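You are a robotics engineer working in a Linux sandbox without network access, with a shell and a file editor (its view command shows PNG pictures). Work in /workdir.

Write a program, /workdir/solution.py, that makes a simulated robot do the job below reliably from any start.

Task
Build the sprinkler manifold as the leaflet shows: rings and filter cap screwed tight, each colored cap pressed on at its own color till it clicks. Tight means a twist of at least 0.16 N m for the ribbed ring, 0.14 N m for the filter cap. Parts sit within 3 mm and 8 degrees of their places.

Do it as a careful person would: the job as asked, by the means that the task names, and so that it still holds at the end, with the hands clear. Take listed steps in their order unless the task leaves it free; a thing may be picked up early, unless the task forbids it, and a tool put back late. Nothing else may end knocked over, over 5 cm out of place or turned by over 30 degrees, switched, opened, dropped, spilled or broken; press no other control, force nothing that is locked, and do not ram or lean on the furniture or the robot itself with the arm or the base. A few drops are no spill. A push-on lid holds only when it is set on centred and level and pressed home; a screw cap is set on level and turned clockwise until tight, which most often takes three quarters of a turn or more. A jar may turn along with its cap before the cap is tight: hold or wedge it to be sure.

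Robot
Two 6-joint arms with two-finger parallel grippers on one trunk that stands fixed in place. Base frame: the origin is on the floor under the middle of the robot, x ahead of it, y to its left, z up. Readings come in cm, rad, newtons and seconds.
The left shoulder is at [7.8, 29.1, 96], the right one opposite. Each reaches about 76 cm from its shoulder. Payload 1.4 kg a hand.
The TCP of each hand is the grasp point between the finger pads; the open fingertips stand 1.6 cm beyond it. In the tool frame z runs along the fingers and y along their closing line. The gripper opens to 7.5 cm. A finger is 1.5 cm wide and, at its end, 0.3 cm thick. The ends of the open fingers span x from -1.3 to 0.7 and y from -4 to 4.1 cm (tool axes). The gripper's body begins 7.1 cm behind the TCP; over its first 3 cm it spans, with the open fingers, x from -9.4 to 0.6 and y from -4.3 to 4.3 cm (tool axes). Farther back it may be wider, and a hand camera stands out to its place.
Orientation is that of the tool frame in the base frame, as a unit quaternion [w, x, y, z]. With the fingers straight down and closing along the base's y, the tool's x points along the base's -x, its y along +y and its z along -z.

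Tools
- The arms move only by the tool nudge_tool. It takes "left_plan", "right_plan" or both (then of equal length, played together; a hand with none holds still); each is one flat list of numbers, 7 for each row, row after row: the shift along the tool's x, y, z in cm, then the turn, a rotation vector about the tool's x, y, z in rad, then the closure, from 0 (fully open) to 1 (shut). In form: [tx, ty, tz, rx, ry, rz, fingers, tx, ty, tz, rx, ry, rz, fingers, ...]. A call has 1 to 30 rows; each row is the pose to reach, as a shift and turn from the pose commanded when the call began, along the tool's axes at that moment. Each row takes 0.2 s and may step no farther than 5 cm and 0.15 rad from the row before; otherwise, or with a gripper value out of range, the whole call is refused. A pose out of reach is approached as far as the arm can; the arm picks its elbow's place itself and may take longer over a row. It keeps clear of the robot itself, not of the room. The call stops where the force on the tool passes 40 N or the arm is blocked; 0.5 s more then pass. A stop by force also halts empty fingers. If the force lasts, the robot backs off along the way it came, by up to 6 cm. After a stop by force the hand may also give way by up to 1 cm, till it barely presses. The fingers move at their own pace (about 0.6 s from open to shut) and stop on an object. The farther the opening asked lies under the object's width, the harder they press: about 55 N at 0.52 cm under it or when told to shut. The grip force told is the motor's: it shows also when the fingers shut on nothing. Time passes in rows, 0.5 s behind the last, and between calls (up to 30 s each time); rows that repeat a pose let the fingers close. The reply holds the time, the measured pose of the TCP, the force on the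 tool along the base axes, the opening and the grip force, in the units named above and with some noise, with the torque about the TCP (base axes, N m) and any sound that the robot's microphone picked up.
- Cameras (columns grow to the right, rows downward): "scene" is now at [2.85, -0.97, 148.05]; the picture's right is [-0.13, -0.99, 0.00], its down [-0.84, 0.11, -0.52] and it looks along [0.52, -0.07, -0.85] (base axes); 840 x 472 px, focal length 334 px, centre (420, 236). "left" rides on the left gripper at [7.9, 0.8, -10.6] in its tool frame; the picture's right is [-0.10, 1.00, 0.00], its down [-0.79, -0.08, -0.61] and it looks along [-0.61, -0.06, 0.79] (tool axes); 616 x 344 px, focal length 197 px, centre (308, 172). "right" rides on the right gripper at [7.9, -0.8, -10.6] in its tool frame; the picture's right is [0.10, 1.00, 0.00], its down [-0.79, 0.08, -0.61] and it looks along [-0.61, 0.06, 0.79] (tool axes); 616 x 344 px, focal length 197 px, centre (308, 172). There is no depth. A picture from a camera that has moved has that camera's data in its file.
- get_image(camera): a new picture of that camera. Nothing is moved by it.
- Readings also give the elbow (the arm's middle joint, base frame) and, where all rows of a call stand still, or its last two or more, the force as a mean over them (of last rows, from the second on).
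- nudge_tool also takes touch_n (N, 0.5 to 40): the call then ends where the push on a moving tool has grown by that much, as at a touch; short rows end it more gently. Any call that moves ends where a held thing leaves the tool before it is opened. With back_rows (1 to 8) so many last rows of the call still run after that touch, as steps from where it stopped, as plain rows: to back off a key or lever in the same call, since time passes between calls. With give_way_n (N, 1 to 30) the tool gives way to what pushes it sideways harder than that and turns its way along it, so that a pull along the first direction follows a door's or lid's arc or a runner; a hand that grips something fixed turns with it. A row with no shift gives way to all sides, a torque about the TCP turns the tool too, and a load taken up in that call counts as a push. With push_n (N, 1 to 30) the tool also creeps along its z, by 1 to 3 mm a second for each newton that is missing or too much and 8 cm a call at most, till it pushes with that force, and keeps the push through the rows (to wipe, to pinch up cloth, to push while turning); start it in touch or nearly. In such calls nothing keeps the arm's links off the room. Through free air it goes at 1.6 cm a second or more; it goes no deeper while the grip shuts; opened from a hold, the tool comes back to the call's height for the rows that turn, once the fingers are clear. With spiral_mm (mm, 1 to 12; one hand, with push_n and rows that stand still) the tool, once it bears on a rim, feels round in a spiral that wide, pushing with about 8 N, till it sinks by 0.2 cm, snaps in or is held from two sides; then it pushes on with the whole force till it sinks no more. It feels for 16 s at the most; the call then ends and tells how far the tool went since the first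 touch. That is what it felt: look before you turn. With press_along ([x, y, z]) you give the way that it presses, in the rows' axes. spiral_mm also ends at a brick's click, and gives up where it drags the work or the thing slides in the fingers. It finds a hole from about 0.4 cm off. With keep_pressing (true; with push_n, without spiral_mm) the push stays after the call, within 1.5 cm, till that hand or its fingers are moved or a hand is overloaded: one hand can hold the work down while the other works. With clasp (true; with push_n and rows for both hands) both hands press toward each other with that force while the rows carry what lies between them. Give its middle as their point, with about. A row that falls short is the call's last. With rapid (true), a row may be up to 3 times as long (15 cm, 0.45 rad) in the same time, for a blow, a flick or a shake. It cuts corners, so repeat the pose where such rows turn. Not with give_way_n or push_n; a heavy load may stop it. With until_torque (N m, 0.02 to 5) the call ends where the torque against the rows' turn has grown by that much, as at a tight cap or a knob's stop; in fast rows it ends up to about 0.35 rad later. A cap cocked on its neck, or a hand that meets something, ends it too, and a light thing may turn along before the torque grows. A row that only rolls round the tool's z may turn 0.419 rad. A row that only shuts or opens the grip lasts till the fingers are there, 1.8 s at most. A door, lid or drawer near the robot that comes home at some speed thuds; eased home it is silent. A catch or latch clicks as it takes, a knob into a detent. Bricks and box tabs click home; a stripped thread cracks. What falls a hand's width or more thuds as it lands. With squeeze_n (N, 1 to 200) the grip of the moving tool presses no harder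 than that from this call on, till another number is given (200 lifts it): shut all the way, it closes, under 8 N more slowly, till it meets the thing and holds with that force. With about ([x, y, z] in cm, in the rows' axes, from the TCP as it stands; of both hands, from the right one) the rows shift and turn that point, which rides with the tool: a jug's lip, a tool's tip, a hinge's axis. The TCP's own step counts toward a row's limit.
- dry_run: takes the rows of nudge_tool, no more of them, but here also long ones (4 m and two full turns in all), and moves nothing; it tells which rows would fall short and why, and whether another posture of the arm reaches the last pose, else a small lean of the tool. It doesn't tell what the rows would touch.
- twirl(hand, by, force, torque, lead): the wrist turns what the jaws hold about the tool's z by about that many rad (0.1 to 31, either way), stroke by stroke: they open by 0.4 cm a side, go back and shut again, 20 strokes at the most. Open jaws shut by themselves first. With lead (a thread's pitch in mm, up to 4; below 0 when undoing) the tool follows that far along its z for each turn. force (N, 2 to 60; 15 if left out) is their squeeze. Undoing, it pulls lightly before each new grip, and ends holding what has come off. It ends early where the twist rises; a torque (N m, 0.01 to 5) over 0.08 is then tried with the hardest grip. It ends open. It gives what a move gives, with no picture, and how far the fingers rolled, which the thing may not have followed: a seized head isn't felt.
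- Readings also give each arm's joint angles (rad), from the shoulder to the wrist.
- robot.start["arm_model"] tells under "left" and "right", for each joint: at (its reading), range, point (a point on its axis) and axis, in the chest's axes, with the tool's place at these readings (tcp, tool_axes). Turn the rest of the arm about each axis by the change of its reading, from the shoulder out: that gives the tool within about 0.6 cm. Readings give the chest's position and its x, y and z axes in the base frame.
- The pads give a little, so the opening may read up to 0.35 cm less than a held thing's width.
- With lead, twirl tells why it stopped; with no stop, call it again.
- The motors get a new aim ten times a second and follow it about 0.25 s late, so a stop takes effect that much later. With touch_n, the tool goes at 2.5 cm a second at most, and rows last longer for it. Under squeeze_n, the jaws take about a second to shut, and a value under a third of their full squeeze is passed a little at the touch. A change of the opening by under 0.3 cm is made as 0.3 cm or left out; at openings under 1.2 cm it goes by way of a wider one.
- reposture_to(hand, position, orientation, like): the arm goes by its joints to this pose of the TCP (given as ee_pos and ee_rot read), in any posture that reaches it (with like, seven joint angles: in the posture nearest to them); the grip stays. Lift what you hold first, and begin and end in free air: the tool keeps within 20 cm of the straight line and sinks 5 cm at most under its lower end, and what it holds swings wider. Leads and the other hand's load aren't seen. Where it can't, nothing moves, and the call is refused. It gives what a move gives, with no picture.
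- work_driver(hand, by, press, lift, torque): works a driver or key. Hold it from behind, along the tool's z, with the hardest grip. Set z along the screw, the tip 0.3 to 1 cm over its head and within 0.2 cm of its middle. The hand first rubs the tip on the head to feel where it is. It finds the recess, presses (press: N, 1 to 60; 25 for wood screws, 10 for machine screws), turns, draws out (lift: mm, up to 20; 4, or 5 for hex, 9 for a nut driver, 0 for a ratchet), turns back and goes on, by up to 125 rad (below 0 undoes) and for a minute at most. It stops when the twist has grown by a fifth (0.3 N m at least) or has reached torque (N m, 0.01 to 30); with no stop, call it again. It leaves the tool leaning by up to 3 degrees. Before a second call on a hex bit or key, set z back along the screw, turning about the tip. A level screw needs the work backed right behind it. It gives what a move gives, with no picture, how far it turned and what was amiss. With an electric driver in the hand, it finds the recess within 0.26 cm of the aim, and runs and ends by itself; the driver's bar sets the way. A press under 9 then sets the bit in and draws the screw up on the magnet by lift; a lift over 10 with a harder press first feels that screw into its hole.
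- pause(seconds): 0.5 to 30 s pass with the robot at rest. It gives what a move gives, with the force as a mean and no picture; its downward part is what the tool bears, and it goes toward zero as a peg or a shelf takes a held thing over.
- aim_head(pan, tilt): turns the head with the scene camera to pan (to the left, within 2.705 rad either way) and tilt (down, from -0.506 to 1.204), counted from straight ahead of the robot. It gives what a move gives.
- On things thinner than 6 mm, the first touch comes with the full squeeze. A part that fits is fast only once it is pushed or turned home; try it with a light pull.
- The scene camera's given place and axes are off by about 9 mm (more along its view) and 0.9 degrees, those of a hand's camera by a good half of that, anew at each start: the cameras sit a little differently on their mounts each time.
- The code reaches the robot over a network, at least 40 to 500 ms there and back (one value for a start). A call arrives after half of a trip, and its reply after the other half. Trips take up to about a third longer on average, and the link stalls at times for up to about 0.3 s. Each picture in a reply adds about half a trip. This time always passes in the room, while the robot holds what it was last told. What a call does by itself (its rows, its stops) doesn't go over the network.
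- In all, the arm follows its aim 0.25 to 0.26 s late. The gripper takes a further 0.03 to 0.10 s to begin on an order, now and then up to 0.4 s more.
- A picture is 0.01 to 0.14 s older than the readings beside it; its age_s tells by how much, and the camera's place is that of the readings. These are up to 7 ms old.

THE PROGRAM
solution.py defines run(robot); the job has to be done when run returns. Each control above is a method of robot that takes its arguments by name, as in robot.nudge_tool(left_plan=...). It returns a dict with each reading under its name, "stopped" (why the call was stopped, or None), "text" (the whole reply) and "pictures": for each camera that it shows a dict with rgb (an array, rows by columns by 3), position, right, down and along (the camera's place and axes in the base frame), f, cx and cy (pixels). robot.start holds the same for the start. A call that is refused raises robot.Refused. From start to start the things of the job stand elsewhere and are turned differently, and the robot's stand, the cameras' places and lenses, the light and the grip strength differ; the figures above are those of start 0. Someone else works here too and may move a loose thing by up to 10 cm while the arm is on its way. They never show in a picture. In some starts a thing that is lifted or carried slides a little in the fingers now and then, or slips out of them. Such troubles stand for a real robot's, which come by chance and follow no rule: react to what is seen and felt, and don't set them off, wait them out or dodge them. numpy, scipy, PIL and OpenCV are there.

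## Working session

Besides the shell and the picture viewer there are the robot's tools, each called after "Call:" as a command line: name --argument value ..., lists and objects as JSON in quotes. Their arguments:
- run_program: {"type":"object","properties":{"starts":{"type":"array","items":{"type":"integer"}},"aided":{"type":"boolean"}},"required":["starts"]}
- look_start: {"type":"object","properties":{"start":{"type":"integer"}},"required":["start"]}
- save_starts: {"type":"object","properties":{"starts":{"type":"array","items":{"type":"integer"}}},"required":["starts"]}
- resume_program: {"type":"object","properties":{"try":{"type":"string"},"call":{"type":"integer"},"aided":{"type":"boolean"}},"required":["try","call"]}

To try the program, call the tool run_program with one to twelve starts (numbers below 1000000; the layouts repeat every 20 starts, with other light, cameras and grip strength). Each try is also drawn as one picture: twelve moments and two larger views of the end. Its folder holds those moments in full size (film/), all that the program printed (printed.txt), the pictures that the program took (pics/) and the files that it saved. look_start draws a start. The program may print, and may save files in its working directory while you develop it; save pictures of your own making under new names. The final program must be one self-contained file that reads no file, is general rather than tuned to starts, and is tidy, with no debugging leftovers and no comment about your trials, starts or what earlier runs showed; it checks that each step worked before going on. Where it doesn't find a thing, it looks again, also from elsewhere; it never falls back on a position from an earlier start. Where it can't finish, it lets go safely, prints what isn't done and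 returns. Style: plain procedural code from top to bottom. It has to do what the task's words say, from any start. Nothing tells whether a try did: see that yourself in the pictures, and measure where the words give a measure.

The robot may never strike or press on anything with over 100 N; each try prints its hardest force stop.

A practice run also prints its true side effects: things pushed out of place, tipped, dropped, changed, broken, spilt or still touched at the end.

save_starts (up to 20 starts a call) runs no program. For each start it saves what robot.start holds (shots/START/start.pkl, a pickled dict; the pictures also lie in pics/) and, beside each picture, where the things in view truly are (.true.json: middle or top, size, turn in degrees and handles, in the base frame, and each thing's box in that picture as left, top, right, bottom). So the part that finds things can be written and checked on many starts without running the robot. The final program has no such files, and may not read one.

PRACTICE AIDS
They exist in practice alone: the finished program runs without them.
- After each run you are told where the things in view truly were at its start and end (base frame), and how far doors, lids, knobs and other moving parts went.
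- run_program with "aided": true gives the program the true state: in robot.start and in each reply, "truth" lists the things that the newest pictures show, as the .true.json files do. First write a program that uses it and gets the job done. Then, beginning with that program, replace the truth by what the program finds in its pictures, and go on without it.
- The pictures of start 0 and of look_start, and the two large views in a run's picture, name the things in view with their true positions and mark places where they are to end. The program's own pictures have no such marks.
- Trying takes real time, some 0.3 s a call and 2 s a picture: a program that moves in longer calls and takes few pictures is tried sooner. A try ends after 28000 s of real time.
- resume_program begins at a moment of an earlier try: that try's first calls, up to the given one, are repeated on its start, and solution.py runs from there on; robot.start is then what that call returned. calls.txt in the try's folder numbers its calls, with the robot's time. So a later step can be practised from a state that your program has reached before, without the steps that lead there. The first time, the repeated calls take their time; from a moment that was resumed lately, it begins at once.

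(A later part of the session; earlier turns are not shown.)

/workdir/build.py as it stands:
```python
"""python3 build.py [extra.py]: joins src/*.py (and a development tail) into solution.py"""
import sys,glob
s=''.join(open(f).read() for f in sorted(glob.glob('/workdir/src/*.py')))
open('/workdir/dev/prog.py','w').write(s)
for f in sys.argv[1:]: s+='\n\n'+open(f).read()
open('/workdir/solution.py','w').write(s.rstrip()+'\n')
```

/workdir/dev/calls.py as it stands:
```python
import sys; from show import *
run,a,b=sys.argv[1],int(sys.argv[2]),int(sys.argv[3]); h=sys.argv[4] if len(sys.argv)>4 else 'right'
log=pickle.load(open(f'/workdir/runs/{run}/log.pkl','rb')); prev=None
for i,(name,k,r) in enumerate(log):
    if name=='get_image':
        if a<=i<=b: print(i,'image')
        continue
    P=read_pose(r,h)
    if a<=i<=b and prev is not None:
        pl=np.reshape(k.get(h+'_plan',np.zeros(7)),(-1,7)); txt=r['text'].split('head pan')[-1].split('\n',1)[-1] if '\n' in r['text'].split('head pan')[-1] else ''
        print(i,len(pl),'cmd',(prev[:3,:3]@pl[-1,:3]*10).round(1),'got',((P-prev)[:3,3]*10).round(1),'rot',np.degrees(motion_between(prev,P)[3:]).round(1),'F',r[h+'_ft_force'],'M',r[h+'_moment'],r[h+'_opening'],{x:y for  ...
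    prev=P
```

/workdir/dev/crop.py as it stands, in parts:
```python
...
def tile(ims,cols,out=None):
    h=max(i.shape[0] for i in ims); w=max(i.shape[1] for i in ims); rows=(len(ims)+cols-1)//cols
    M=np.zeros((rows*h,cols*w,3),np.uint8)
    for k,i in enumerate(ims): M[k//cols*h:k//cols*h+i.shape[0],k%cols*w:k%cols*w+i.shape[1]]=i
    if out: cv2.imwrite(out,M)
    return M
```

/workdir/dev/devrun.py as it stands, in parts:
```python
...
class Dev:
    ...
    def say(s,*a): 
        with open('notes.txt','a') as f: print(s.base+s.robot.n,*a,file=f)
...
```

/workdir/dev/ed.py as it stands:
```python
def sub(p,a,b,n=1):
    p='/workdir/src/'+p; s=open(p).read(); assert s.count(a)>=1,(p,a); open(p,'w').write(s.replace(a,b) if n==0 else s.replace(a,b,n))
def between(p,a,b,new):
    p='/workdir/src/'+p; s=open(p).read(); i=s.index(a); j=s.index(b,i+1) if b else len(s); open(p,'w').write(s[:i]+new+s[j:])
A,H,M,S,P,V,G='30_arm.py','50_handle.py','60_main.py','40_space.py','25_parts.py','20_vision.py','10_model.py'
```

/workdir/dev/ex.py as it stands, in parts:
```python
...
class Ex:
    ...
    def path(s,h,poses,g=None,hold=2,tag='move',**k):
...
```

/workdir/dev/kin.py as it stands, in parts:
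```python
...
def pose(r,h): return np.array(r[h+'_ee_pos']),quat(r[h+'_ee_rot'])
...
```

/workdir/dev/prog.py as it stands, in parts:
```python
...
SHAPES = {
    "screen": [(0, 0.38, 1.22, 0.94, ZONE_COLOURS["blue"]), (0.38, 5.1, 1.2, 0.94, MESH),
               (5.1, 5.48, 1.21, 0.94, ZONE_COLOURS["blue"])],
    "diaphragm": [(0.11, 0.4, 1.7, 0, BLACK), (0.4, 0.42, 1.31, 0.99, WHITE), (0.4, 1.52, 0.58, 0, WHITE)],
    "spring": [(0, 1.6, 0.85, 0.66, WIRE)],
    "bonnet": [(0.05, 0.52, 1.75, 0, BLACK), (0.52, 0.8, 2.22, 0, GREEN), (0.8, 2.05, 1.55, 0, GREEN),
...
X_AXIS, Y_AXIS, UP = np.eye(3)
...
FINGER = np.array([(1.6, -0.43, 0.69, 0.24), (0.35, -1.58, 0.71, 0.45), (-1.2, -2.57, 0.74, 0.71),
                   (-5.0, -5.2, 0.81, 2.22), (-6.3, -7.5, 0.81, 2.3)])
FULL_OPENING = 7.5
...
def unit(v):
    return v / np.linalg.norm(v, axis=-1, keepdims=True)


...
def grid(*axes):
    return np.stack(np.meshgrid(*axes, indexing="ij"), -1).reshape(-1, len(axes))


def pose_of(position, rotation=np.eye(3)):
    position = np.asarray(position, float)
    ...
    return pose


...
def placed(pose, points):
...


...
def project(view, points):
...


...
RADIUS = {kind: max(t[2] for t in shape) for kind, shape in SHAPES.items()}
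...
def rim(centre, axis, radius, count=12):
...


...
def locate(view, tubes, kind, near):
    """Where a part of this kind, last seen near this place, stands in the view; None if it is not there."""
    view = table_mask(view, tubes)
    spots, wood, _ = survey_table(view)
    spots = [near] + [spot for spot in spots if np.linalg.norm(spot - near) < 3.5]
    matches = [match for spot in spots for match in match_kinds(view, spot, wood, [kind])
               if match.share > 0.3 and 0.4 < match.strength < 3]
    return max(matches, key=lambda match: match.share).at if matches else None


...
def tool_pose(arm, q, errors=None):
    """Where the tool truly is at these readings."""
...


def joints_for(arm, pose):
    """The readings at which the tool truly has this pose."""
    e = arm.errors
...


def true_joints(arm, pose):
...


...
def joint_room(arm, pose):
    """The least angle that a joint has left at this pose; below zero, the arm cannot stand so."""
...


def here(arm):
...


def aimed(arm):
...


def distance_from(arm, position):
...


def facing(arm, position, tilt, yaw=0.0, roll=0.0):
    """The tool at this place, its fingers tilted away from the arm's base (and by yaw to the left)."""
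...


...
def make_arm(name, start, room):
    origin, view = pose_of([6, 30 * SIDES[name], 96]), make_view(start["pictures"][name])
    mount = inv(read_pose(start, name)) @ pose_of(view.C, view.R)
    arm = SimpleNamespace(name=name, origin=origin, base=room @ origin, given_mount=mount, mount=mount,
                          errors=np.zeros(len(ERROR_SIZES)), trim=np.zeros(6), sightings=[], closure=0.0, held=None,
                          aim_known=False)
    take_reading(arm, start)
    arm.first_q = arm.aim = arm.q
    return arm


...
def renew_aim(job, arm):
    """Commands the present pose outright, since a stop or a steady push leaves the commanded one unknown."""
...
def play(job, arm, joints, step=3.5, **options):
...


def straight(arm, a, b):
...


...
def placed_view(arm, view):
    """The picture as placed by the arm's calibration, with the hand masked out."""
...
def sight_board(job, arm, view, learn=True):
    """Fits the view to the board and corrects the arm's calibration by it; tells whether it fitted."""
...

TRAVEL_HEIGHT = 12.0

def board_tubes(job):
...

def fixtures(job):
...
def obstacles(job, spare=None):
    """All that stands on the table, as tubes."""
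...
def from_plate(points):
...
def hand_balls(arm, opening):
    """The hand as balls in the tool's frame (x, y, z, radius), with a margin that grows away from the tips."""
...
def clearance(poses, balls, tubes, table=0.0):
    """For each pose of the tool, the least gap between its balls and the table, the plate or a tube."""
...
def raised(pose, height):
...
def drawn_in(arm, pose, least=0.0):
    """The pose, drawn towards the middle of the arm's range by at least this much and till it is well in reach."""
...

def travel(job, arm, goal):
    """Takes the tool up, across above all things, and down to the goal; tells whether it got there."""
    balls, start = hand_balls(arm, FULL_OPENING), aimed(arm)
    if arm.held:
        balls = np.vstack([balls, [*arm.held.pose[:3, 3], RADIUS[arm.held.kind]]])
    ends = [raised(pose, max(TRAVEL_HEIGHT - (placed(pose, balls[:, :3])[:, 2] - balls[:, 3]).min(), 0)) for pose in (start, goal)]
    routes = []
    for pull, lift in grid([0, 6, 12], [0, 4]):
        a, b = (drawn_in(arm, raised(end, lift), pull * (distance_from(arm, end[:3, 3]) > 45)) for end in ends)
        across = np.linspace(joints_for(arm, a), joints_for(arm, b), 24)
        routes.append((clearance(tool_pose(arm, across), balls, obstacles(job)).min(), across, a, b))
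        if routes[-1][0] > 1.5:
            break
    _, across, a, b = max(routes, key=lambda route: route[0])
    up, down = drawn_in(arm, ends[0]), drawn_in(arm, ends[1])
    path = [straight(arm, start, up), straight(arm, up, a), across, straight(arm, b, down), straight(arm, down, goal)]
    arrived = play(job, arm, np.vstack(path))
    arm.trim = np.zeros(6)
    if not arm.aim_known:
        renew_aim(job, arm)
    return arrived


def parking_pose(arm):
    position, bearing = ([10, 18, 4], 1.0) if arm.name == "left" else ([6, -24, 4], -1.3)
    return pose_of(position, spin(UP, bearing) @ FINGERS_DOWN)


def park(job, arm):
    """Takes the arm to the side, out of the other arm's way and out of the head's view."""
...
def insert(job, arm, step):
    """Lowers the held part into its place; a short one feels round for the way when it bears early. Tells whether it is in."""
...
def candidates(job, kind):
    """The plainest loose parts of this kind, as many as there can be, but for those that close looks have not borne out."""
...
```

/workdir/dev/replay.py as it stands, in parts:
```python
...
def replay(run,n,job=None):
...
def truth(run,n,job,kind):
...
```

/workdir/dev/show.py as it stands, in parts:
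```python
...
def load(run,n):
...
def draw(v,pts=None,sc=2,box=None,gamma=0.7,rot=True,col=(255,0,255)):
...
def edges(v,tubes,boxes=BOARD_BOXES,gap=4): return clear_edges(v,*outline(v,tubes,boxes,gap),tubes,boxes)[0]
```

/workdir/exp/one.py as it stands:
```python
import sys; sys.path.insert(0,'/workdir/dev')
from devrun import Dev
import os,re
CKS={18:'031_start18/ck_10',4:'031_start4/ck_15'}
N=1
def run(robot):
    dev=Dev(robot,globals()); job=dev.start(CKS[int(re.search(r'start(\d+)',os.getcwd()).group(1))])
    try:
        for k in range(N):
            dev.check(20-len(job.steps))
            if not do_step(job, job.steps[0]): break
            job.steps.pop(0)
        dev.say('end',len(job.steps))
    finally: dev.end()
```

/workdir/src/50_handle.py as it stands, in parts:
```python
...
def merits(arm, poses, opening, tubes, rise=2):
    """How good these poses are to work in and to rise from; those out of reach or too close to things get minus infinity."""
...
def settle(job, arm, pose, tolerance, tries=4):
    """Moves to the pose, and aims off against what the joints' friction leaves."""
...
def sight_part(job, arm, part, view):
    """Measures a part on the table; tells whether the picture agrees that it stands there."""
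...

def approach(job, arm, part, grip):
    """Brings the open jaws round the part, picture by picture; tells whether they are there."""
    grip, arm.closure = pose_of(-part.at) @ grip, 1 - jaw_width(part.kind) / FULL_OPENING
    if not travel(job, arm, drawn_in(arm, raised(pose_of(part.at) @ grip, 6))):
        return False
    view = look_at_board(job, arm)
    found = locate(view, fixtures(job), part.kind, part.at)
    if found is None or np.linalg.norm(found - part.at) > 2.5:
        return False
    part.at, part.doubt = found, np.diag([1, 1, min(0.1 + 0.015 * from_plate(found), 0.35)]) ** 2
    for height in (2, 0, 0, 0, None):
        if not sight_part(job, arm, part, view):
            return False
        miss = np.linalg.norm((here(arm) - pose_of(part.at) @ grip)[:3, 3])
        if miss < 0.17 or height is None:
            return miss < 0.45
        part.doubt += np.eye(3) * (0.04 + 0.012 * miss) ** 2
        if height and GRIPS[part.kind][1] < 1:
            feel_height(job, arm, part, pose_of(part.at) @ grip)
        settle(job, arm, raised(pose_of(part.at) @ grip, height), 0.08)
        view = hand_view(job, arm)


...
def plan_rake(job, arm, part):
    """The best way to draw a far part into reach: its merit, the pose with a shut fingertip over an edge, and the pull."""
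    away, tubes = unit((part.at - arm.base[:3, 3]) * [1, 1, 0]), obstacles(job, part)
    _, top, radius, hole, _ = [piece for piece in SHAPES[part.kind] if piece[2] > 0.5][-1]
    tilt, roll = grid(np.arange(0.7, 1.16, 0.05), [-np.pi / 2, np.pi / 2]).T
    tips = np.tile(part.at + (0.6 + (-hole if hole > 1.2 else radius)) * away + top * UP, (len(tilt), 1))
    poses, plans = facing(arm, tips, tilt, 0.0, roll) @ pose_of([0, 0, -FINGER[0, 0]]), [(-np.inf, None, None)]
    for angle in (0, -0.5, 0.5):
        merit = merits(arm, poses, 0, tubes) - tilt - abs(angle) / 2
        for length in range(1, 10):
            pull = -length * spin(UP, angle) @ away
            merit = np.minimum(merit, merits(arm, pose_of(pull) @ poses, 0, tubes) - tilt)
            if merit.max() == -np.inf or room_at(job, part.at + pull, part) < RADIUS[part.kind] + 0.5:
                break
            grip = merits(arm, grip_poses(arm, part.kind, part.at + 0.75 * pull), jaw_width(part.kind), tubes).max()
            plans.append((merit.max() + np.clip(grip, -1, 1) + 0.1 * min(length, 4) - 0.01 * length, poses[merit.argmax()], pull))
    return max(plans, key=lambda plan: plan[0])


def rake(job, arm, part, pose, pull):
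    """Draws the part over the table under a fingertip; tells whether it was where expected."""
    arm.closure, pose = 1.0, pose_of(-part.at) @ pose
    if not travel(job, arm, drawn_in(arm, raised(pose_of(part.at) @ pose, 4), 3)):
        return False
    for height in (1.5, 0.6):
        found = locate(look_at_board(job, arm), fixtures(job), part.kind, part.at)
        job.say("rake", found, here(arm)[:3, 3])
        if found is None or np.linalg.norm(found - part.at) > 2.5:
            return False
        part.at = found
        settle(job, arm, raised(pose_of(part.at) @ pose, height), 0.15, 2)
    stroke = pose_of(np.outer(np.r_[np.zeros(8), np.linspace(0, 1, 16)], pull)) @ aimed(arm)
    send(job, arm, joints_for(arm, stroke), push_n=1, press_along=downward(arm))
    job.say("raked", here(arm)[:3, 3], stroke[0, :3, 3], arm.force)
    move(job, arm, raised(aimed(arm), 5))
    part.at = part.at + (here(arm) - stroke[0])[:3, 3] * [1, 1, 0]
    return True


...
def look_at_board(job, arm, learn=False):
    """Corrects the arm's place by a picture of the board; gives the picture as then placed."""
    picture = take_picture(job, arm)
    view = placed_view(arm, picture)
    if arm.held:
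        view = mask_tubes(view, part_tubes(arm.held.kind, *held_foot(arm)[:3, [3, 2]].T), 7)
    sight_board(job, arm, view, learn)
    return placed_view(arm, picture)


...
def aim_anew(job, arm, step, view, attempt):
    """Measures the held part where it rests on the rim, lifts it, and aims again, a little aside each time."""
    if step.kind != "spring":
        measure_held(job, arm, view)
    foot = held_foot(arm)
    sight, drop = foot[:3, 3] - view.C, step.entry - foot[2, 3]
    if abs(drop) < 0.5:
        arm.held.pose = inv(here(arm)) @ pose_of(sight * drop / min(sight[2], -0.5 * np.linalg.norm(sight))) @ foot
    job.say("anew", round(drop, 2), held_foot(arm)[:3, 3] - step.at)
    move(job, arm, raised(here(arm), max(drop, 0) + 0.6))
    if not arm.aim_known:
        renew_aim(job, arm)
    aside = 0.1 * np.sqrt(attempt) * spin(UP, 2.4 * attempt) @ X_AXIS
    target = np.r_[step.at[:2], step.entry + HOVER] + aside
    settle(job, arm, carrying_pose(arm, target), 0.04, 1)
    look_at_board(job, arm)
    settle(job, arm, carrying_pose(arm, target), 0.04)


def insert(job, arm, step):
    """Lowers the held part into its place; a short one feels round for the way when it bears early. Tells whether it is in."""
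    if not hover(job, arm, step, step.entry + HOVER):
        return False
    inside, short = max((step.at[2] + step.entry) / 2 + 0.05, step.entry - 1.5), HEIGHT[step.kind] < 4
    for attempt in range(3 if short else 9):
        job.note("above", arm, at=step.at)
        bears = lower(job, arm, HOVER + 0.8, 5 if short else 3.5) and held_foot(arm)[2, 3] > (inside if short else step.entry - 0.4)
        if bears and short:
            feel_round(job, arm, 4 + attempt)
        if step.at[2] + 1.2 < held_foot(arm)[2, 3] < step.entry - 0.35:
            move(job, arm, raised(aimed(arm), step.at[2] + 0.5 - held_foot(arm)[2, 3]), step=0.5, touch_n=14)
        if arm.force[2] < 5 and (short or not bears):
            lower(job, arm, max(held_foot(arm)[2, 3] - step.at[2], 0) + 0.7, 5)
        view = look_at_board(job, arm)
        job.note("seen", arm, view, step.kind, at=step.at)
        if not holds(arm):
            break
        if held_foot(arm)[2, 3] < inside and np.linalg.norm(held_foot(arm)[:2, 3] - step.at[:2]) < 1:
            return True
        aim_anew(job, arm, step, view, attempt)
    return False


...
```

```bash
cd /workdir; awk '$1>=427' runs/036_start100/notes.txt | grep -vE "renew|table|held|above|seen" | cut -c1-330 | head -30; echo; awk '$1>=449' runs/036_start112/notes.txt | grep -vE "renew|table|held|above|seen|stock" | cut -c1-200 | head -40; grep stock runs/036_start100/notes.txt | head -1 | cut -c1-600
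```

```text
427 placed bonnet [1.71 4.32 5.65] d [0.11 0.01 0.01] [-0. -0. -0.] 77 0.9 T [54.1, -10.0] 5.6 0
427 likeness 0.98
427 == checkpoint 8 t 613.0
427 plan rake 0.910462625166764 left [24.63 39.4   0.  ] [-5.99  0.28  0.  ]
430 rake [24.75 39.21  0.  ] [22.37 39.49  7.4 ]
433 rake [24.89 39.05  0.  ] [25.43 39.14  4.76]
436 raked [21.03 38.96  3.08] [25.39 39.02  3.74] [1.7 0.6 0.4]
439 stock [('red cap', -18, -11), ('coil', 6, -25), ('filter cap', -9, 46), ('yellow cap', -15, -2), ('ring', 15, -20), ('coil', -18, 4), ('coil', -12, -37), ('blue cap', -12, -21), ('bonnet', 25, 28), ('ring', -10, -28), ('ring', 5, -37), ('bonnet', 21, 39)]
439 stage bonnet [-15.5   9.5   0. ] 2.0084821421457026
439 take bonnet left [20.62 39.4   0.  ] 0.9
457 down [-15.37   9.24   0.02] F [-1.  1.  3.] tilt 0.9
460 take bonnet right [-15.37   9.24   0.  ] 0.25
490 placed bonnet [ 1.64 -4.43  5.64] d [ 0.04 -0.03  0.  ] [-0. -0.  0.] 66 0.84 T [54.0, -18.7] 5.6 0
490 likeness 0.99
490 == checkpoint 9 t 723.2
490 stage bonnet [-17.  11.   0.] -inf
490 stage bonnet [-17.  11.   0.] -inf
490 stage bonnet [-17.  11.   0.] -inf
490 stage bonnet [-17.  11.   0.] -inf
490 stage bonnet [-17.  11.   0.] -inf
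492 stock [('red cap', -18, -11), ('coil', -12, -37), ('coil', 6, -25), ('filter cap', -9, 46), ('blue cap', -12, -21), ('yellow cap', -15, -2), ('ring', 15, -20), ('coil', -18, 4), ('bonnet', 25, 28), ('ring', -10, -28), ('ring', 5, -37)]
535 end 11

449 placed bonnet [ 1.67 -4.28  5.64] d [0.07 0.11 0.  ] [-0.  0. -0.] 54 0.7 T [54.0, -33.6] 5.6 0
449 likeness 0.97
449 == checkpoint 9 t 611.2
449 plan rake 0.768745412590875 left [20.06 30.54  0.  ] [-5.51  2.37  0.  ]
453 rake [17.38 31.28  0.  ] [17.89 31.57  6.97]
456 plan rake 0.7686755821808195 left [20.06 30.54  0.  ] [-5.51  2.37  0.  ]
459 rake [17.68 31.56  0.  ] [17.77 31.61  7.18]
462 plan rake 0.7669211734454595 left [20.05 30.51  0.  ] [-5.51  2.37  0.  ]
465 rake [17.67 31.53  0.  ] [17.77 31.55  7.1 ]
468 plan rake 0.7669060379678259 left [20.05 30.51  0.  ] [-5.51  2.37  0.  ]
471 rake [17.66 31.5   0.  ] [17.85 31.41  7.13]
474 plan rake 0.7686419867285847 left [20.06 30.54  0.  ] [-5.51  2.37  0.  ]
477 rake [17.67 31.56  0.  ] [17.79 31.58  7.12]
491 sought bonnet [19.96 30.2   0.  ] 0.91718554
518 end 11
5 stock [('red cap', -18, -11), ('coil', 6, -25), ('filter cap', -9, 45), ('diaphragm', -3, 28), ('blue cap', -12, -21), ('coil', -18, 4), ('yellow cap', -15, -2), ('ring', 15, -20), ('coil', -12, -37), ('diaphragm', -4, 36), ('bonnet', 25, 39), ('screen', 12, 30), ('ring', -10, -28), ('bonnet', 25, 28), ('diaphragm', 6, 43), ('bonnet', -17, 14), ('ring', 5, -37), ('spring', -17, 27), ('spring', 14, -7), ('spring', -14, -11)]
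```

View /workdir/runs/036_start100/pics/000_scene.png

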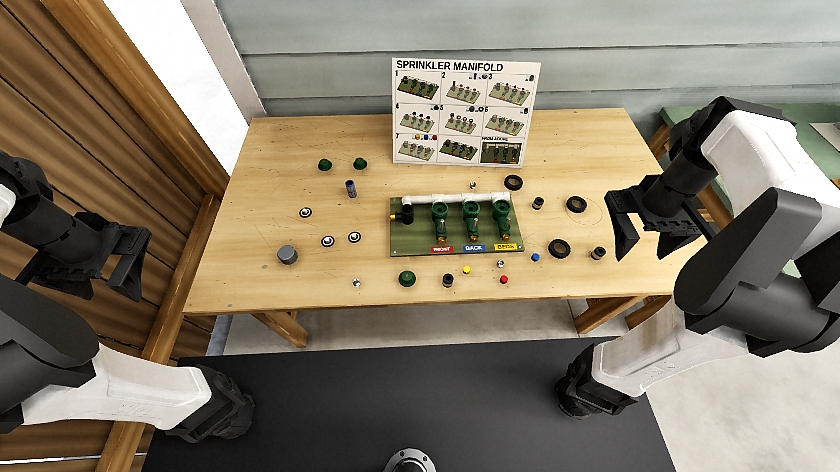

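```bash
cd /workdir/dev; cat replay.py | cut -c1-220; cat > /tmp/rk.py <<'EOF'
import sys; sys.path.insert(0,'/workdir/dev')
from replay import *
job,_=pickle.load(open('/workdir/runs/036_start100/ck_9.pkl','rb'))
part=[p for p in job.loose if p.kind=='bonnet'][0]; arm=job.arms['left']
print(part.at,distance_from(arm,part.at),arm.base[:3,3],arm.errors)
away, tubes = unit((part.at - arm.base[:3, 3]) * [1, 1, 0]), obstacles(job, part)
_, top, radius, hole, _ = [piece for piece in SHAPES[part.kind] if piece[2] > 0.5][-1]
tilt, roll = grid(np.arange(0.7, 1.36, 0.05), [-np.pi / 2, np.pi / 2]).T
tips = np.tile(part.at + (0.6 + (-hole if hole > 1.2 else radius)) * away + top * UP, (len(tilt), 1))
poses = facing(arm, tips, tilt, 0.0, roll) @ pose_of([0, 0, -FINGER[0, 0]])
for i in range(len(tilt)): print(round(tilt[i],2),round(roll[i],1),joints_for(arm,poses[i]),true_joints(arm,poses[i])[2].round(2),joint_room(arm,poses[i]).round(2),joint_room(arm,raised(poses[i],2)).round(2),clearance(poses[i:i+1],hand_balls(arm,0),tubes))
EOF
python3 /tmp/rk.py; cat wide.py | cut -c1-220
```

```text
from show import *
import os
_logs={}
def job_at(run,n):
    best=None
    for f in glob.glob(f'/workdir/runs/{run}/ck_*.pkl'):
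        j,b=pickle.load(open(f,'rb'))
        if b>=n and (best is None or b<best[1]): best=(j,b)
    if best is None: best=max((pickle.load(open(f,'rb')) for f in glob.glob(f'/workdir/runs/{run}/ck_*.pkl')),key=lambda x:x[1])
    j=best[0]; j.note=j.say=j.event=lambda *a,**k:None
    return j
def replay(run,n,job=None):
    if run not in _logs: _logs[run]=pickle.load(open(f'/workdir/runs/{run}/log.pkl','rb'))
    log=_logs[run]; job=job or job_at(run,n); name,k,r=log[n]; arm=job.arms[k['camera']]
    p=dict(r['pictures'][arm.name],rgb=load(run,n))
    take_reading(arm,[l[2] for l in log[:n] if l[0]!='get_image'][-1]); arm.trim=np.zeros(6); arm.held=None
    job.robot=SimpleNamespace(get_image=lambda camera:dict(text='',pictures={camera:p}))
    return job,arm,look_at_board(job,arm)
def truth(run,n,job,kind):
    log=_logs[run]; T=[l[2]['truth'] for l in log[:n+1] if l[2].get('truth')][-1]; T=T['things'] if isinstance(T,dict) else T
    return [placed(job.room,np.array(t['centre'])) for t in T if kind.split()[0] in t['name'].split()]
[24.61 28.1   0.  ] 74.43492723776227 [-48.36  42.81  24.01] [ 0.7   1.36 -1.66  0.   -0.   -0.01 -0.03  0.    0.01 -0.08 -0.05  0.05 -0.12  0.02 -0.21 -0.   -0.    0.  ]
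0.7 -1.6 [-0.13  1.58  0.23  0.69  0.08 -1.59] 0.24 -0.19 -0.19 [2.19]
0.7 1.6 [-0.27  1.58  0.23  0.7  -0.01  1.45] 0.24 -0.19 -0.19 [2.19]
0.75 -1.6 [-0.13  1.59  0.23  0.63  0.08 -1.59] 0.24 -0.19 -0.19 [2.17]
0.75 1.6 [-0.27  1.59  0.23  0.64 -0.01  1.45] 0.24 -0.19 -0.19 [2.17]
0.8 -1.6 [-0.13  1.61  0.23  0.56  0.09 -1.6 ] 0.24 -0.19 -0.19 [2.16]
0.8 1.6 [-0.27  1.61  0.23  0.57 -0.02  1.45] 0.24 -0.19 -0.19 [2.16]
0.85 -1.6 [-0.13  1.63  0.23  0.49  0.09 -1.6 ] 0.24 -0.19 -0.19 [2.15]
0.85 1.6 [-0.27  1.62  0.23  0.51 -0.02  1.45] 0.24 -0.19 -0.19 [2.15]
0.9 -1.6 [-0.13  1.65  0.23  0.43  0.09 -1.6 ] 0.24 -0.19 -0.19 [2.14]
0.9 1.6 [-0.27  1.64  0.23  0.44 -0.02  1.46] 0.24 -0.19 -0.19 [2.14]
0.95 -1.6 [-0.13  1.67  0.23  0.36  0.09 -1.6 ] 0.24 -0.19 -0.19 [2.14]
0.95 1.6 [-0.27  1.66  0.23  0.37 -0.03  1.46] 0.24 -0.19 -0.19 [2.14]
1.0 -1.6 [-0.13  1.69  0.23  0.28  0.09 -1.6 ] 0.41 -0.19 -0.19 [2.13]
1.0 1.6 [-0.27  1.68  0.23  0.3  -0.03  1.46] 0.24 -0.19 -0.19 [2.13]
1.05 -1.6 [-0.13  1.71  0.23  0.21  0.09 -1.6 ] 0.57 -0.19 -0.19 [1.99]
1.05 1.6 [-0.27  1.71  0.23  0.22 -0.03  1.47] 0.44 -0.19 -0.19 [1.99]
1.1 -1.6 [-0.13  1.73  0.23  0.14  0.1  -1.61] 0.66 -0.19 -0.19 [1.56]
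1.1 1.6 [-0.27  1.73  0.23  0.15 -0.04  1.47] 0.56 -0.19 -0.19 [1.56]
1.15 -1.6 [-0.13  1.76  0.23  0.07  0.1  -1.61] 0.72 -0.19 0.01 [1.13]
1.15 1.6 [-0.27  1.75  0.23  0.08 -0.04  1.47] 0.64 -0.19 -0.19 [1.13]
1.2 -1.6 [-0.13  1.71  0.38 -0.09  0.1  -1.61] 0.76 -0.04 0.1 [0.7]
1.2 1.6 [-0.28  1.78  0.23  0.   -0.04  1.48] 0.68 -0.19 0.02 [0.7]
1.25 -1.6 [-0.13  1.7   0.45 -0.19  0.1  -1.61] 0.78 0.03 0.15 [0.27]
1.25 1.6 [-0.28  1.75  0.34 -0.12 -0.05  1.48] 0.71 -0.08 0.09 [0.27]
1.3 -1.6 [-0.13  1.72  0.47 -0.28  0.1  -1.62] 0.79 0.05 0.17 [-0.2]
1.3 1.6 [-0.28  1.75  0.38 -0.22 -0.05  1.49] 0.72 -0.04 0.12 [-0.2]
1.35 -1.6 [-0.13  1.75  0.45 -0.35  0.1  -1.62] 0.78 0.03 0.18 [-0.72]
1.35 1.6 [-0.28  1.78  0.37 -0.29 -0.05  1.49] 0.71 -0.05 0.13 [-0.72]
from replay import *
run=sys.argv[1]; ims=[]
for n in map(int,sys.argv[2:]):
    job,arm,v=replay(run,n); N=[r for r in pickle.load(open(f'/workdir/runs/{run}/notes.pkl','rb')) if r['n']<=n and 'built' in r][-1]
    B=np.vstack([BOARD_TUBES]+[part_tubes(*b) for b in N['built']])
    im=draw(v,[(edges(v,B),(0,255,255))],2,(118,40,498,300),gamma=.6); cv2.putText(im,str(n),(4,20),0,.7,(255,255,255),2); ims.append(im)
    print(n,arm.trim,here(arm)[:3,3])
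tile(ims,2,'/workdir/pics/m1.png')
```

```bash
cd /workdir/dev; cat > /tmp/rk2.py <<'EOF'
import sys; sys.path.insert(0,'/workdir/dev')
from replay import *
import prog
old=prog.fit_camera; last=[]
def spy(*a,**k):
    last.append(old(*a,**k)); return last[-1]
prog.fit_camera=spy
ims=[]
for run,n in (('036_start112',453),('036_start100',430)):
    job,arm,v=replay(run,n); print(n,[(f.count,round(f.share,2),f.motion) for f in last],arm.trim,arm.q,arm.errors,truth(run,n,job,'bonnet')); last.clear()
    part=[p for p in job.loose if p.kind=='bonnet']
    im=draw(v,[(edges(v,board_tubes(job)),(0,255,255))],1.5,(0,0,616,344),gamma=.7)
    for p in truth(run,n,job,'bonnet'): cv2.circle(im,tuple((project(v,p)*1.5).astype(int)),3,(0,0,255),-1)
    ims.append(im)
tile(ims,1,'/workdir/pics/m1.png')
EOF
python3 /tmp/rk2.py
```

```text
453 [(0, 0.0, array([0., 0., 0., 0., 0., 0.]))] [0. 0. 0. 0. 0. 0.] [-0.35  1.26  1.07 -0.39  0.07 -1.54] [ 0.25  0.62  1.    0.01 -0.01  0.    0.01  0.08 -0.02  0.02  0.   -0.01 -0.11  0.28 -0.5   0.01 -0.01 -0.  ] [array([20.22, 30.75,  2.45]), array([1.89, 4.44, 8.05]), array([ 1.94, -4.16,  8.05])]
430 [(0, 0.0, array([0., 0., 0., 0., 0., 0.]))] [0. 0. 0. 0. 0. 0.] [ 0.03  1.25  1.07 -0.21  0.1  -1.61] [ 0.7   1.36 -1.66  0.   -0.   -0.01 -0.03  0.    0.01 -0.08 -0.05  0.05 -0.12  0.02 -0.21 -0.   -0.    0.  ] [array([0.29, 3.49, 8.91]), array([22.7 , 38.91,  3.31]), array([22.86, 27.61,  3.31])]
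```

View /workdir/pics/m1.png

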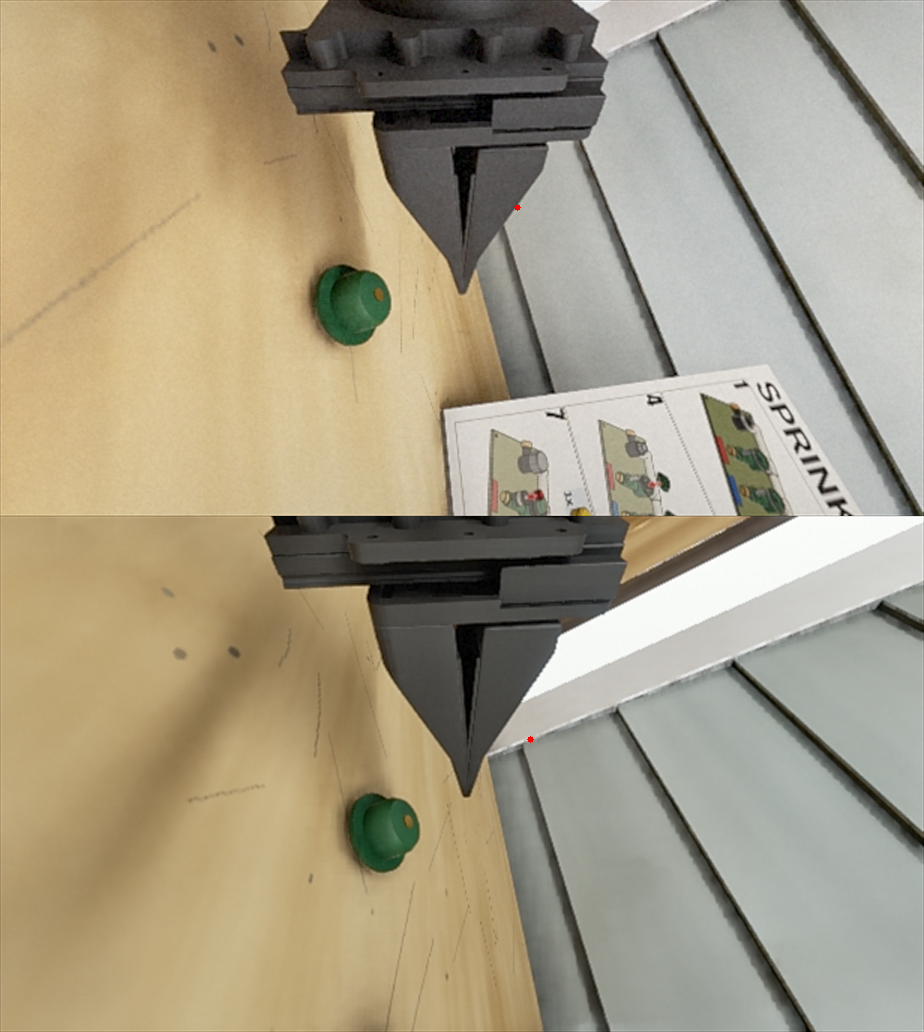

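```bash
cd /workdir; awk '$1>=391 && $1<=425' runs/036_start117/notes.txt | grep -vE "renew|stock" | cut -c1-200 | head -14; echo; awk '$1>=31 && $1<=125' runs/036_start111/notes.txt | grep -vE "renew|stock|table" | cut -c1-150 | head -24; echo;  awk '$1>=31 && $1<=125' runs/036_start104/notes.txt | grep -vE "renew|stock|table" | cut -c1-150 | head -18; grep -E "placed spring|likeness" runs/036_start103/notes.txt | sed -n 5,10p | cut -c1-150
```

```text
391 placed bonnet [1.63 4.39 5.65] d [0.03 0.08 0.01] [ 0. -0.  0.] 97 0.89 T [54.0, -9.9] 5.6 0
391 likeness 0.95
391 == checkpoint 8 t 574.9
391 stage bonnet [-15.5  12.5   0. ] 2.950000000000002
392 take bonnet left [-14.96  45.44   0.  ] 0.05
394 table bonnet [-15.3   45.8    0.33] d [-0.11 -0.09  0.33] [-0. -0.  0.] 128 0.98 T [37.5, 31.1] 0.0 0
397 table bonnet [-15.34  45.86   0.19] d [-0.12  0.06  0.19] [-0. -0. -0.] 118 0.91 T [37.5, 31.1] 0.0 0
402 table bonnet [-15.33  45.83   0.17] d [-0.06 -0.02  0.17] [ 0.  0. -0.] 91 0.65 T [37.5, 31.1] 0.0 0
403 !! False stopped in row 1 (left hand): the force on the tool passed its limit at 40 N (the readings are from after the stop); the commanded pose is now the measured one 'stopped in row 1 (left han
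405 recover 5.37 None
408 take bonnet right [-15.61  45.35   0.  ] 0.95
411 table bonnet [-15.35  45.31   0.18] d [-0.04 -0.11  0.18] [ 0. -0.  0.] 168 0.89 T [36.9, 31.1] 0.0 0
416 table bonnet [-15.44  45.32   0.1 ] d [-0.11 -0.04  0.1 ] [ 0. -0. -0.] 189 0.85 T [36.9, 31.1] 0.0 0
421 table bonnet [-15.49  45.32   0.  ] d [-0.07 -0.01  0.  ] [0. 0. 0.] 167 0.76 T [36.9, 31.1] 0.0 0

32 learned right 6 [-0.4  0.1  0.2 -1.3 -0.1 -3. ] [75, 73, 74, 78, 77, 77] [-0.67 -0.26 -0.51]
32 == checkpoint 0 t 72.5
32 take screen right [-3.27 29.57  0.  ] 0.25
46 held screen [-3.19 29.46  1.93] d [0.15 0.14 0.14] [ 0.8  0.1 -0. ] 207 0.83 T [44.3, 5.1] 1.8 1
48 held screen [ 1.63 13.31  7.48] d [ 0.03 -0.01 -0.08] [0.3 0.4 0. ] 167 0.73 T [49.0, -11.0] 7.5 2
55 above [0.12 0.02 6.5 ] F [-3. -1. -1.] tilt 0.26
60 seen [0.05 0.08 6.11] F [3. 1. 7.] tilt 0.26 T [48.9, -10.9] 6.1 1
60 held screen [ 1.58 13.43  6.09] d [-0.07  0.03  0.01] [ 0.1  1.3 -0. ] 188 0.8 T [48.9, -10.9] 6.1 1
60 anew 0.05 [-0.05  0.1   3.84]
65 above [-0.04  0.03  6.52] F [1. 0. 0.] tilt 0.26
69 seen [-0.05  0.08  6.15] F [1. 1. 5.] tilt 0.26 T [48.9, -10.9] 6.2 1
69 held screen [ 1.54 13.39  6.14] d [ 0.01  0.01 -0.02] [-0.   0.9 -0. ] 190 0.81 T [48.9, -10.9] 6.2 1
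69 anew 0.0 [-0.06  0.08  3.84]
75 above [-0.09  0.08  6.45] F [-1. -1. -0.] tilt 0.26
79 seen [-0.08  0.15  6.13] F [3. 1. 5.] tilt 0.27 T [48.9, -10.9] 6.2 1
79 held screen [ 1.52 13.46  6.12] d [ 0.01  0.01 -0.01] [-0.   0.6 -0. ] 188 0.8 T [48.9, -10.9] 6.2 1
79 anew 0.02 [-0.09  0.15  3.84]
84 above [ 0.01 -0.14  6.41] F [-2. -0. -1.] tilt 0.26
89 seen [ 0.02 -0.17  6.23] F [-1. -0.  7.] tilt 0.27 T [49.0, -11.2] 6.2 1
89 held screen [ 1.62 13.13  6.22] d [ 0.01 -0.01 -0.01] [ 0.1  0.4 -0. ] 206 0.87 T [49.0, -11.2] 6.2 1
89 anew -0.08 [ 0.08 -0.15  3.84]
96 above [0.16 0.13 6.47] F [-1. -0. -0.] tilt 0.27
100 seen [0.05 0.18 6.06] F [3. 1. 5.] tilt 0.27 T [48.9, -10.8] 6.2 1
100 held screen [ 1.61 13.48  6.1 ] d [-0.05 -0.03  0.07] [-0.   0.4 -0. ] 183 0.78 T [48.9, -10.8] 6.2 1

31 learned right 6 [ 0.8  0.5  1.8 -2.4  0.5  2.3] [76, 76, 77, 77, 72, 77] [-0.07 -0.45 -0.23]
31 == checkpoint 0 t 61.4
31 take screen right [-15.9   20.95   0.  ] 0.25
40 held screen [-16.01  20.91   2.08] d [0.04 0.01 0.14] [-0.2  0.3 -0. ] 203 0.8 T [36.5, -8.5] 2.0 0
42 held screen [ 1.57 12.79  7.38] d [-0.15 -0.02  0.1 ] [ 0.1  1.  -0. ] 202 0.81 T [53.9, -16.5] 7.5 0
49 above [0.05 0.01 6.41] F [ 2.  1. -0.] tilt 0.26
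54 seen [-0.1  -0.02  6.06] F [3. 1. 7.] tilt 0.26 T [53.7, -16.0] 6.2 1
54 held screen [ 1.47 13.27  6.08] d [-0.03 -0.02  0.05] [-0.   0.9 -0. ] 198 0.81 T [53.7, -16.0] 6.2 1
54 anew 0.06 [-0.17 -0.06  3.84]
61 above [0.07 0.03 6.49] F [-2. -1. -0.] tilt 0.26
65 seen [ 0.01 -0.02  6.06] F [3. 1. 5.] tilt 0.26 T [53.8, -16.0] 6.2 1
65 held screen [ 1.62 13.29  6.04] d [ 0.05  0.01 -0.05] [ 0.1  0.7 -0. ] 191 0.79 T [53.8, -16.0] 6.2 1
65 anew 0.1 [-0.05 -0.05  3.84]
70 above [-0.12  0.02  6.39] F [4. 1. 0.] tilt 0.26
73 seen [-0.24 -0.03  6.29] F [5. 1. 5.] tilt 0.26 T [53.8, -16.0] 6.2 1
73 held screen [ 1.4  13.29  6.22] d [ 0.09  0.03 -0.13] [-0.1  0.6 -0. ] 183 0.77 T [53.8, -16.0] 6.2 1
73 anew -0.08 [-0.14  0.01  3.84]
80 above [ 0.03 -0.16  6.51] F [-3. -1. -0.] tilt 0.27
277 placed spring [1.6  4.13 5.5 ] d [ 0.06 -0.08  0.  ] [ 0. -0. -0.] 26 0.5 T [49.1, -15.1] 5.6 0
277 likeness 0.59
315 placed spring [ 1.59 -4.52  5.5 ] d [ 0.02 -0.11  0.  ] [-0. -0. -0.] 34 0.69 T [49.1, -23.8] 5.6 0
315 likeness 0.66
348 placed spring [  1.57 -13.22   5.5 ] d [ 0.07 -0.11  0.  ] [-0. -0. -0.] 30 0.57 T [49.1, -32.5] 5.6 0
348 likeness 0.56
```

```bash
cd /workdir/dev; python3 calls.py 036_start117 395 405 left 60 | cut -c1-230
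```

```text
395 7 cmd [ -2.7   0.7 -42.2] got [ -2.8   0.6 -41.9] rot [ 0.1  0.7 -0.2] F [-2.2, -0.7, 0.7] M [-0.02, -0.02, -0.01] 4.8  
396 3 cmd [ 0.4  0.5 -0.8] got [ 0.5  0.6 -0.6] rot [0. 0. 0.] F [-1.6, 0.1, 0.8] M [0.0, 0.0, 0.01] 4.8  
397 image
398 4 cmd [ -0.7  -0.1 -18.7] got [ -0.7   0.1 -18.2] rot [ 0.  -0.1  0. ] F [-1.1, -0.7, 1.2] M [0.02, -0.01, -0.01] 4.8  
399 3 cmd [ 0.4  0.4 -1.1] got [ 1.  -0.1 -2. ] rot [-0.   0.1 -0. ] F [-1.6, -0.2, 0.5] M [-0.03, 0.01, 0.02] 4.8  
400 3 cmd [-0.4  0.2  0.7] got [-1.3  0.7 -0.3] rot [0. 0. 0.] F [1.4, -0.2, -0.2] M [0.0, 0.03, 0.0] 4.8  
401 3 cmd [ 0.5 -0.3  0.3] got [ 0.7 -0.2  0.4] rot [ 0.  -0.  -0.1] F [0.6, 0.6, -1.0] M [-0.03, -0.02, -0.03] 4.8  
402 image
403 5 cmd [0. 0. 0.] got [ 0.8 -0.4  1.2] rot [-0.1 -0.1  0.1] F [0.0, 0.2, 0.6] M [-0.02, -0.01, -0.01] 3.77 {'squeeze_n': 55} stops so far: 1, the hardest at 40 N
stopped in row 1 (left 
404 5 cmd [-0.  0. -0.] got [ 0.1 -0.1 -0.3] rot [ 0.  -0.1  0. ] F [-0.5, -0.6, 0.6] M [0.0, 0.0, 0.02] 5.37  stops so far: 1, the hardest at 40 N
405 5 cmd [-0.2  0.1 29.9] got [-0.4  0.5 28.6] rot [-0.   0.1 -0. ] F [-0.1, 0.7, -1.7] M [0.01, 0.0, 0.01] 5.37  stops so far: 1, the hardest at 40 N
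```

```bash
cd /workdir/dev; cat > /tmp/sl.py <<'EOF'
import sys,glob,pickle; sys.path.insert(0,'/workdir/dev')
from prog import *
np.set_printoptions(precision=1,suppress=True,linewidth=200)
for f in sorted(glob.glob('/workdir/runs/03[16]*/notes.pkl')):
    N=pickle.load(open(f,'rb')); prev=None; o=[]
    for r in N:
        if r['tag']=='held' and prev and prev['tag']=='held' and 'truth' in r and 'truth' in prev and r['kind']==prev['kind']:
            z=[x['truth']['foot_top_z'][0]-74-x['foot'][2,3]-(x['fit'].pose[2,3]-x['foot'][2,3])*(x is prev) for x in (prev,r)]
            if abs(z[0])<1 and abs(z[1])<2: o.append((z[1]-z[0],r['kind'][:4],r['truth']['tilt'],r['fit'].share))
        prev=r
    o.sort(); print(f.split('/')[3],len(o),[(round(float(a),2),b,c) for a,b,c,d in o[:3]],'max tilt',max(x[2] for x in o))
EOF
python3 /tmp/sl.py
```

```text
031_start14 19 [(-0.31, 'spri', 0), (-0.19, 'diap', 3), (-0.16, 'scre', 1)] max tilt 3
031_start15 14 [(-0.23, 'diap', 1), (-0.06, 'bonn', 0), (-0.05, 'diap', 2)] max tilt 2
031_start16 23 [(-0.27, 'diap', 2), (-0.2, 'spri', 0), (-0.11, 'bonn', 1)] max tilt 2
031_start18 10 [(-0.11, 'diap', 1), (-0.07, 'bonn', 0), (-0.07, 'scre', 2)] max tilt 2
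031_start19 22 [(-0.3, 'diap', 2), (-0.13, 'scre', 1), (-0.1, 'ring', 1)] max tilt 2
031_start2 21 [(-0.26, 'spri', 1), (-0.12, 'diap', 2), (-0.1, 'ring', 0)] max tilt 2
031_start4 23 [(-0.16, 'coil', 6), (-0.11, 'diap', 3), (-0.09, 'coil', 1)] max tilt 6
031_start7 13 [(-0.37, 'scre', 2), (-0.12, 'diap', 2), (-0.1, 'bonn', 1)] max tilt 2
036_start100 10 [(-0.06, 'bonn', 0), (-0.05, 'diap', 1), (-0.04, 'spri', 1)] max tilt 1
036_start101 19 [(-0.13, 'bonn', 0), (-0.09, 'coil', 0), (-0.08, 'bonn', 0)] max tilt 2
036_start103 16 [(-0.15, 'bonn', 0), (-0.11, 'bonn', 0), (-0.1, 'ring', 0)] max tilt 1
036_start104 18 [(-1.02, 'scre', 1), (-0.12, 'diap', 1), (-0.07, 'spri', 0)] max tilt 89
036_start105 23 [(-0.2, 'bonn', 1), (-0.14, 'bonn', 0), (-0.13, 'ring', 0)] max tilt 1
036_start106 17 [(-0.18, 'bonn', 0), (-0.17, 'ring', 0), (-0.14, 'bonn', 0)] max tilt 1
036_start109 4 [(-0.11, 'diap', 0), (-0.06, 'diap', 1), (-0.02, 'diap', 1)] max tilt 1
036_start110 5 [(-0.03, 'diap', 1), (0.04, 'diap', 1), (0.06, 'scre', 1)] max tilt 1
036_start111 22 [(-0.22, 'bonn', 1), (-0.18, 'bonn', 1), (-0.07, 'diap', 1)] max tilt 2
036_start112 8 [(-0.1, 'diap', 0), (-0.07, 'diap', 1), (-0.03, 'bonn', 0)] max tilt 1
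036_start113 20 [(-0.16, 'bonn', 1), (-0.11, 'diap', 1), (-0.11, 'diap', 1)] max tilt 1
036_start117 21 [(-0.14, 'spri', 0), (-0.05, 'diap', 1), (-0.04, 'diap', 1)] max tilt 1
```

```bash
cd /workdir/dev; cat > /tmp/e5.py <<'EOF'
from ed import *
between(S,'def travel','def parking_pose','''def travel(job, arm, goal):
    """Takes the tool up, across above all things, and down to the goal, a held part low and slowly; tells whether it got there."""
    balls, start = hand_balls(arm, FULL_OPENING), aimed(arm)
    if arm.held:
        balls = np.vstack([balls, np.c_[placed(arm.held.pose, rim(0, UP, RADIUS[arm.held.kind])), np.full(12, 0.3)]])

    def above(pose, height, pull=0.0):
        lowest = (placed(pose, balls[:, :3])[:, 2] - balls[:, 3]).min()
        return drawn_in(arm, raised(pose, max(height - lowest, 0)), pull * (distance_from(arm, pose[:3, 3]) > 45))

    routes = []
    for pull, height in [*grid([0], CARRYING_HEIGHTS if arm.held else []), *grid([0, 6, 12], [TRAVEL_HEIGHT, TRAVEL_HEIGHT + 4])]:
        a, b = above(start, height, pull), above(goal, height, pull)
        across = np.linspace(joints_for(arm, a), joints_for(arm, b), 30)
        routes.append((clearance(tool_pose(arm, across), balls, obstacles(job)).min(), min(height, TRAVEL_HEIGHT), across, a, b))
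        if routes[-1][0] > 1.5:
            break
    _, height, across, a, b = max(routes, key=lambda route: route[0])
    up, down = above(start, height), above(goal, height)
    path = [straight(arm, start, up), straight(arm, up, a), across, straight(arm, b, down), straight(arm, down, goal)]
    job.say("route", height, len(routes)) if arm.held else None
    arrived = play(job, arm, np.vstack(path), 2.0 if arm.held else 3.5)
    arm.trim = np.zeros(6)
    if not arm.aim_known:
        renew_aim(job, arm)
    return arrived


''')
sub(S,'TRAVEL_HEIGHT = 12.0','TRAVEL_HEIGHT, CARRYING_HEIGHTS = 12.0, (4.0, 6.0, 8.0, 10.0)')
sub(H,'''    sight_board(job, arm, view, learn)
    return placed_view(arm, picture)''','''    arm.sighted = sight_board(job, arm, view, learn)
    return placed_view(arm, picture)''')
sub(A,'aim_known=False)','aim_known=False, sighted=False)')
sub(H,'''def approach(job, arm, part, grip):''','''def find_anew(job, arm, part):
    """Looks for a part near where it was last seen; gives the picture, or None if it is not there."""
    view = look_at_board(job, arm)
    found = locate(view, fixtures(job), part.kind, part.at)
    if found is None or np.linalg.norm(found - part.at) > (2.5 if arm.sighted else 4):
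        return None
    part.at, part.doubt = found, np.diag([1, 1, min(0.1 + 0.015 * from_plate(found), 0.35) if arm.sighted else 0.8]) ** 2
    return view


def approach(job, arm, part, grip):''')
sub(H,'''    view = look_at_board(job, arm)
    found = locate(view, fixtures(job), part.kind, part.at)
    if found is None or np.linalg.norm(found - part.at) > 2.5:
        return False
    part.at, part.doubt = found, np.diag([1, 1, min(0.1 + 0.015 * from_plate(found), 0.35)]) ** 2
    for height in (2, 0, 0, 0, None):
        if not sight_part(job, arm, part, view):''','''    view = find_anew(job, arm, part)
    for height in (2, 0, 0, 0, None):
        if view is None or not sight_part(job, arm, part, view):''')
sub(H,'''    for height in (1.5, 0.6):
        found = locate(look_at_board(job, arm), fixtures(job), part.kind, part.at)
        job.say("rake", found, here(arm)[:3, 3])
        if found is None or np.linalg.norm(found - part.at) > 2.5:
            return False
        part.at = found
        settle(''','''    for height in (1.5, 0.6):
        view = find_anew(job, arm, part)
        job.say("rake", part.at, here(arm)[:3, 3])
        if view is None:
            return False
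        sight_part(job, arm, part, view)
        settle(''')
sub(H,'''    tilt, roll = grid(np.arange(0.7, 1.16, 0.05), [-np.pi / 2, np.pi / 2]).T
    tips = np.tile(part.at + (0.6 + (-hole if hole > 1.2 else radius)) * away + top * UP, (len(tilt), 1))
''','''    tilt, roll, beyond = grid(np.arange(0.7, 1.26, 0.05), [-np.pi / 2, np.pi / 2], [0.6, -0.3] if hole < 1.2 else [0.6]).T
    tips, cost = part.at + np.outer(beyond + (-hole if hole > 1.2 else radius), away) + top * UP, tilt + 0.4 * (beyond < 0)
''')
sub(H,'merits(arm, poses, 0, tubes) - tilt - abs(angle) / 2','merits(arm, poses, 0, tubes) - cost - abs(angle) / 2')
sub(H,'@ poses, 0, tubes) - tilt)','@ poses, 0, tubes) - cost)')
sub(P,'np.linalg.norm(spot - near) < 3.5]','np.linalg.norm(spot - near) < 4.5]')
sub(H,'aside = 0.1 * np.sqrt(attempt)','aside = 0.07 * np.sqrt(attempt)')
sub(H,'range(3 if short else 9)','range(3 if short else 14)')
EOF
PYTHONPATH=. python3 /tmp/e5.py; grep -n "def look_at_board" -A9 ../src/50_handle.py | head -12; cd ..; python3 build.py exp/one.py; cd dev;  cat > /tmp/rk3.py <<'EOF'
import sys,time; sys.path.insert(0,'/workdir/dev')
from replay import *
for r in ('036_start100/ck_9','036_start112/ck_9','036_start105/ck_9','036_start117/ck_16','036_start109/ck_3'):
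    job,_=pickle.load(open(f'/workdir/runs/{r}.pkl','rb')); kind=job.steps[0].kind
    for part in candidates(job,kind):
        for arm in job.arms.values():
            if 62<distance_from(arm,part.at)<82:
                t=time.time(); m,pose,pull=plan_rake(job,arm,part)
                print(r,kind,part.at,arm.name,round(m,2),None if pose is None else (np.arccos(-pose[2,2]).round(2),placed(pose,np.array([0,0,1.6]))-part.at,pull),round(time.time()-t,1))
EOF
python3 /tmp/rk3.py
```

```text
329:def look_at_board(job, arm, learn=False):
330-    """Corrects the arm's place by a picture of the board; gives the picture as then placed."""
331-    picture = take_picture(job, arm)
332-    view = placed_view(arm, picture)
333-    if arm.held:
334-        view = mask_tubes(view, part_tubes(arm.held.kind, *held_foot(arm)[:3, [3, 2]].T), 7)
335-    arm.sighted = sight_board(job, arm, view, learn)
336-    return placed_view(arm, picture)
337-
338-
036_start100/ck_9 bonnet [24.61 28.1   0.  ] left 0.36 (np.float64(1.15), array([ 1.01, -0.2 ,  2.41]), array([-7.84,  1.58,  0.  ])) 0.3
036_start112/ck_9 bonnet [20.06 30.54  0.  ] left 0.77 (np.float64(1.15), array([ 1.77, -0.76,  2.41]), array([-5.51,  2.37,  0.  ])) 0.2
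036_start112/ck_9 bonnet [20.06 30.54  0.  ] right 0.34 (np.float64(1.2), array([1.74, 0.83, 2.41]), array([-4.11, -5.67,  0.  ])) 0.3
036_start105/ck_9 bonnet [24.31 29.82  0.  ] left 0.86 (np.float64(1.15), array([ 1.89, -0.38,  2.41]), array([-5.88,  1.18,  0.  ])) 0.3
036_start117/ck_16 coil [ 23.98 -28.98   0.  ] right 0.94 (np.float64(1.1), array([ 1.81, -0.36,  2.94]), array([-4.91,  0.97,  0.  ])) 0.6
036_start109/ck_3 diaphragm [14.69  7.82  0.  ] left -inf None 0.0
036_start109/ck_3 diaphragm [14.69  7.82  0.  ] right 0.43 (np.float64(0.7), array([1.13, 0.32, 1.52]), array([-0.96, -0.27,  0.  ])) 0.2
```

```bash
cd /workdir; sed -i "s/^CKS=.*/CKS={100:'036_start100\/ck_9',112:'036_start112\/ck_9'}/" exp/one.py; python3 build.py exp/one.py; grep -n "^N=" solution.py
```

```text
1686:N=1
```

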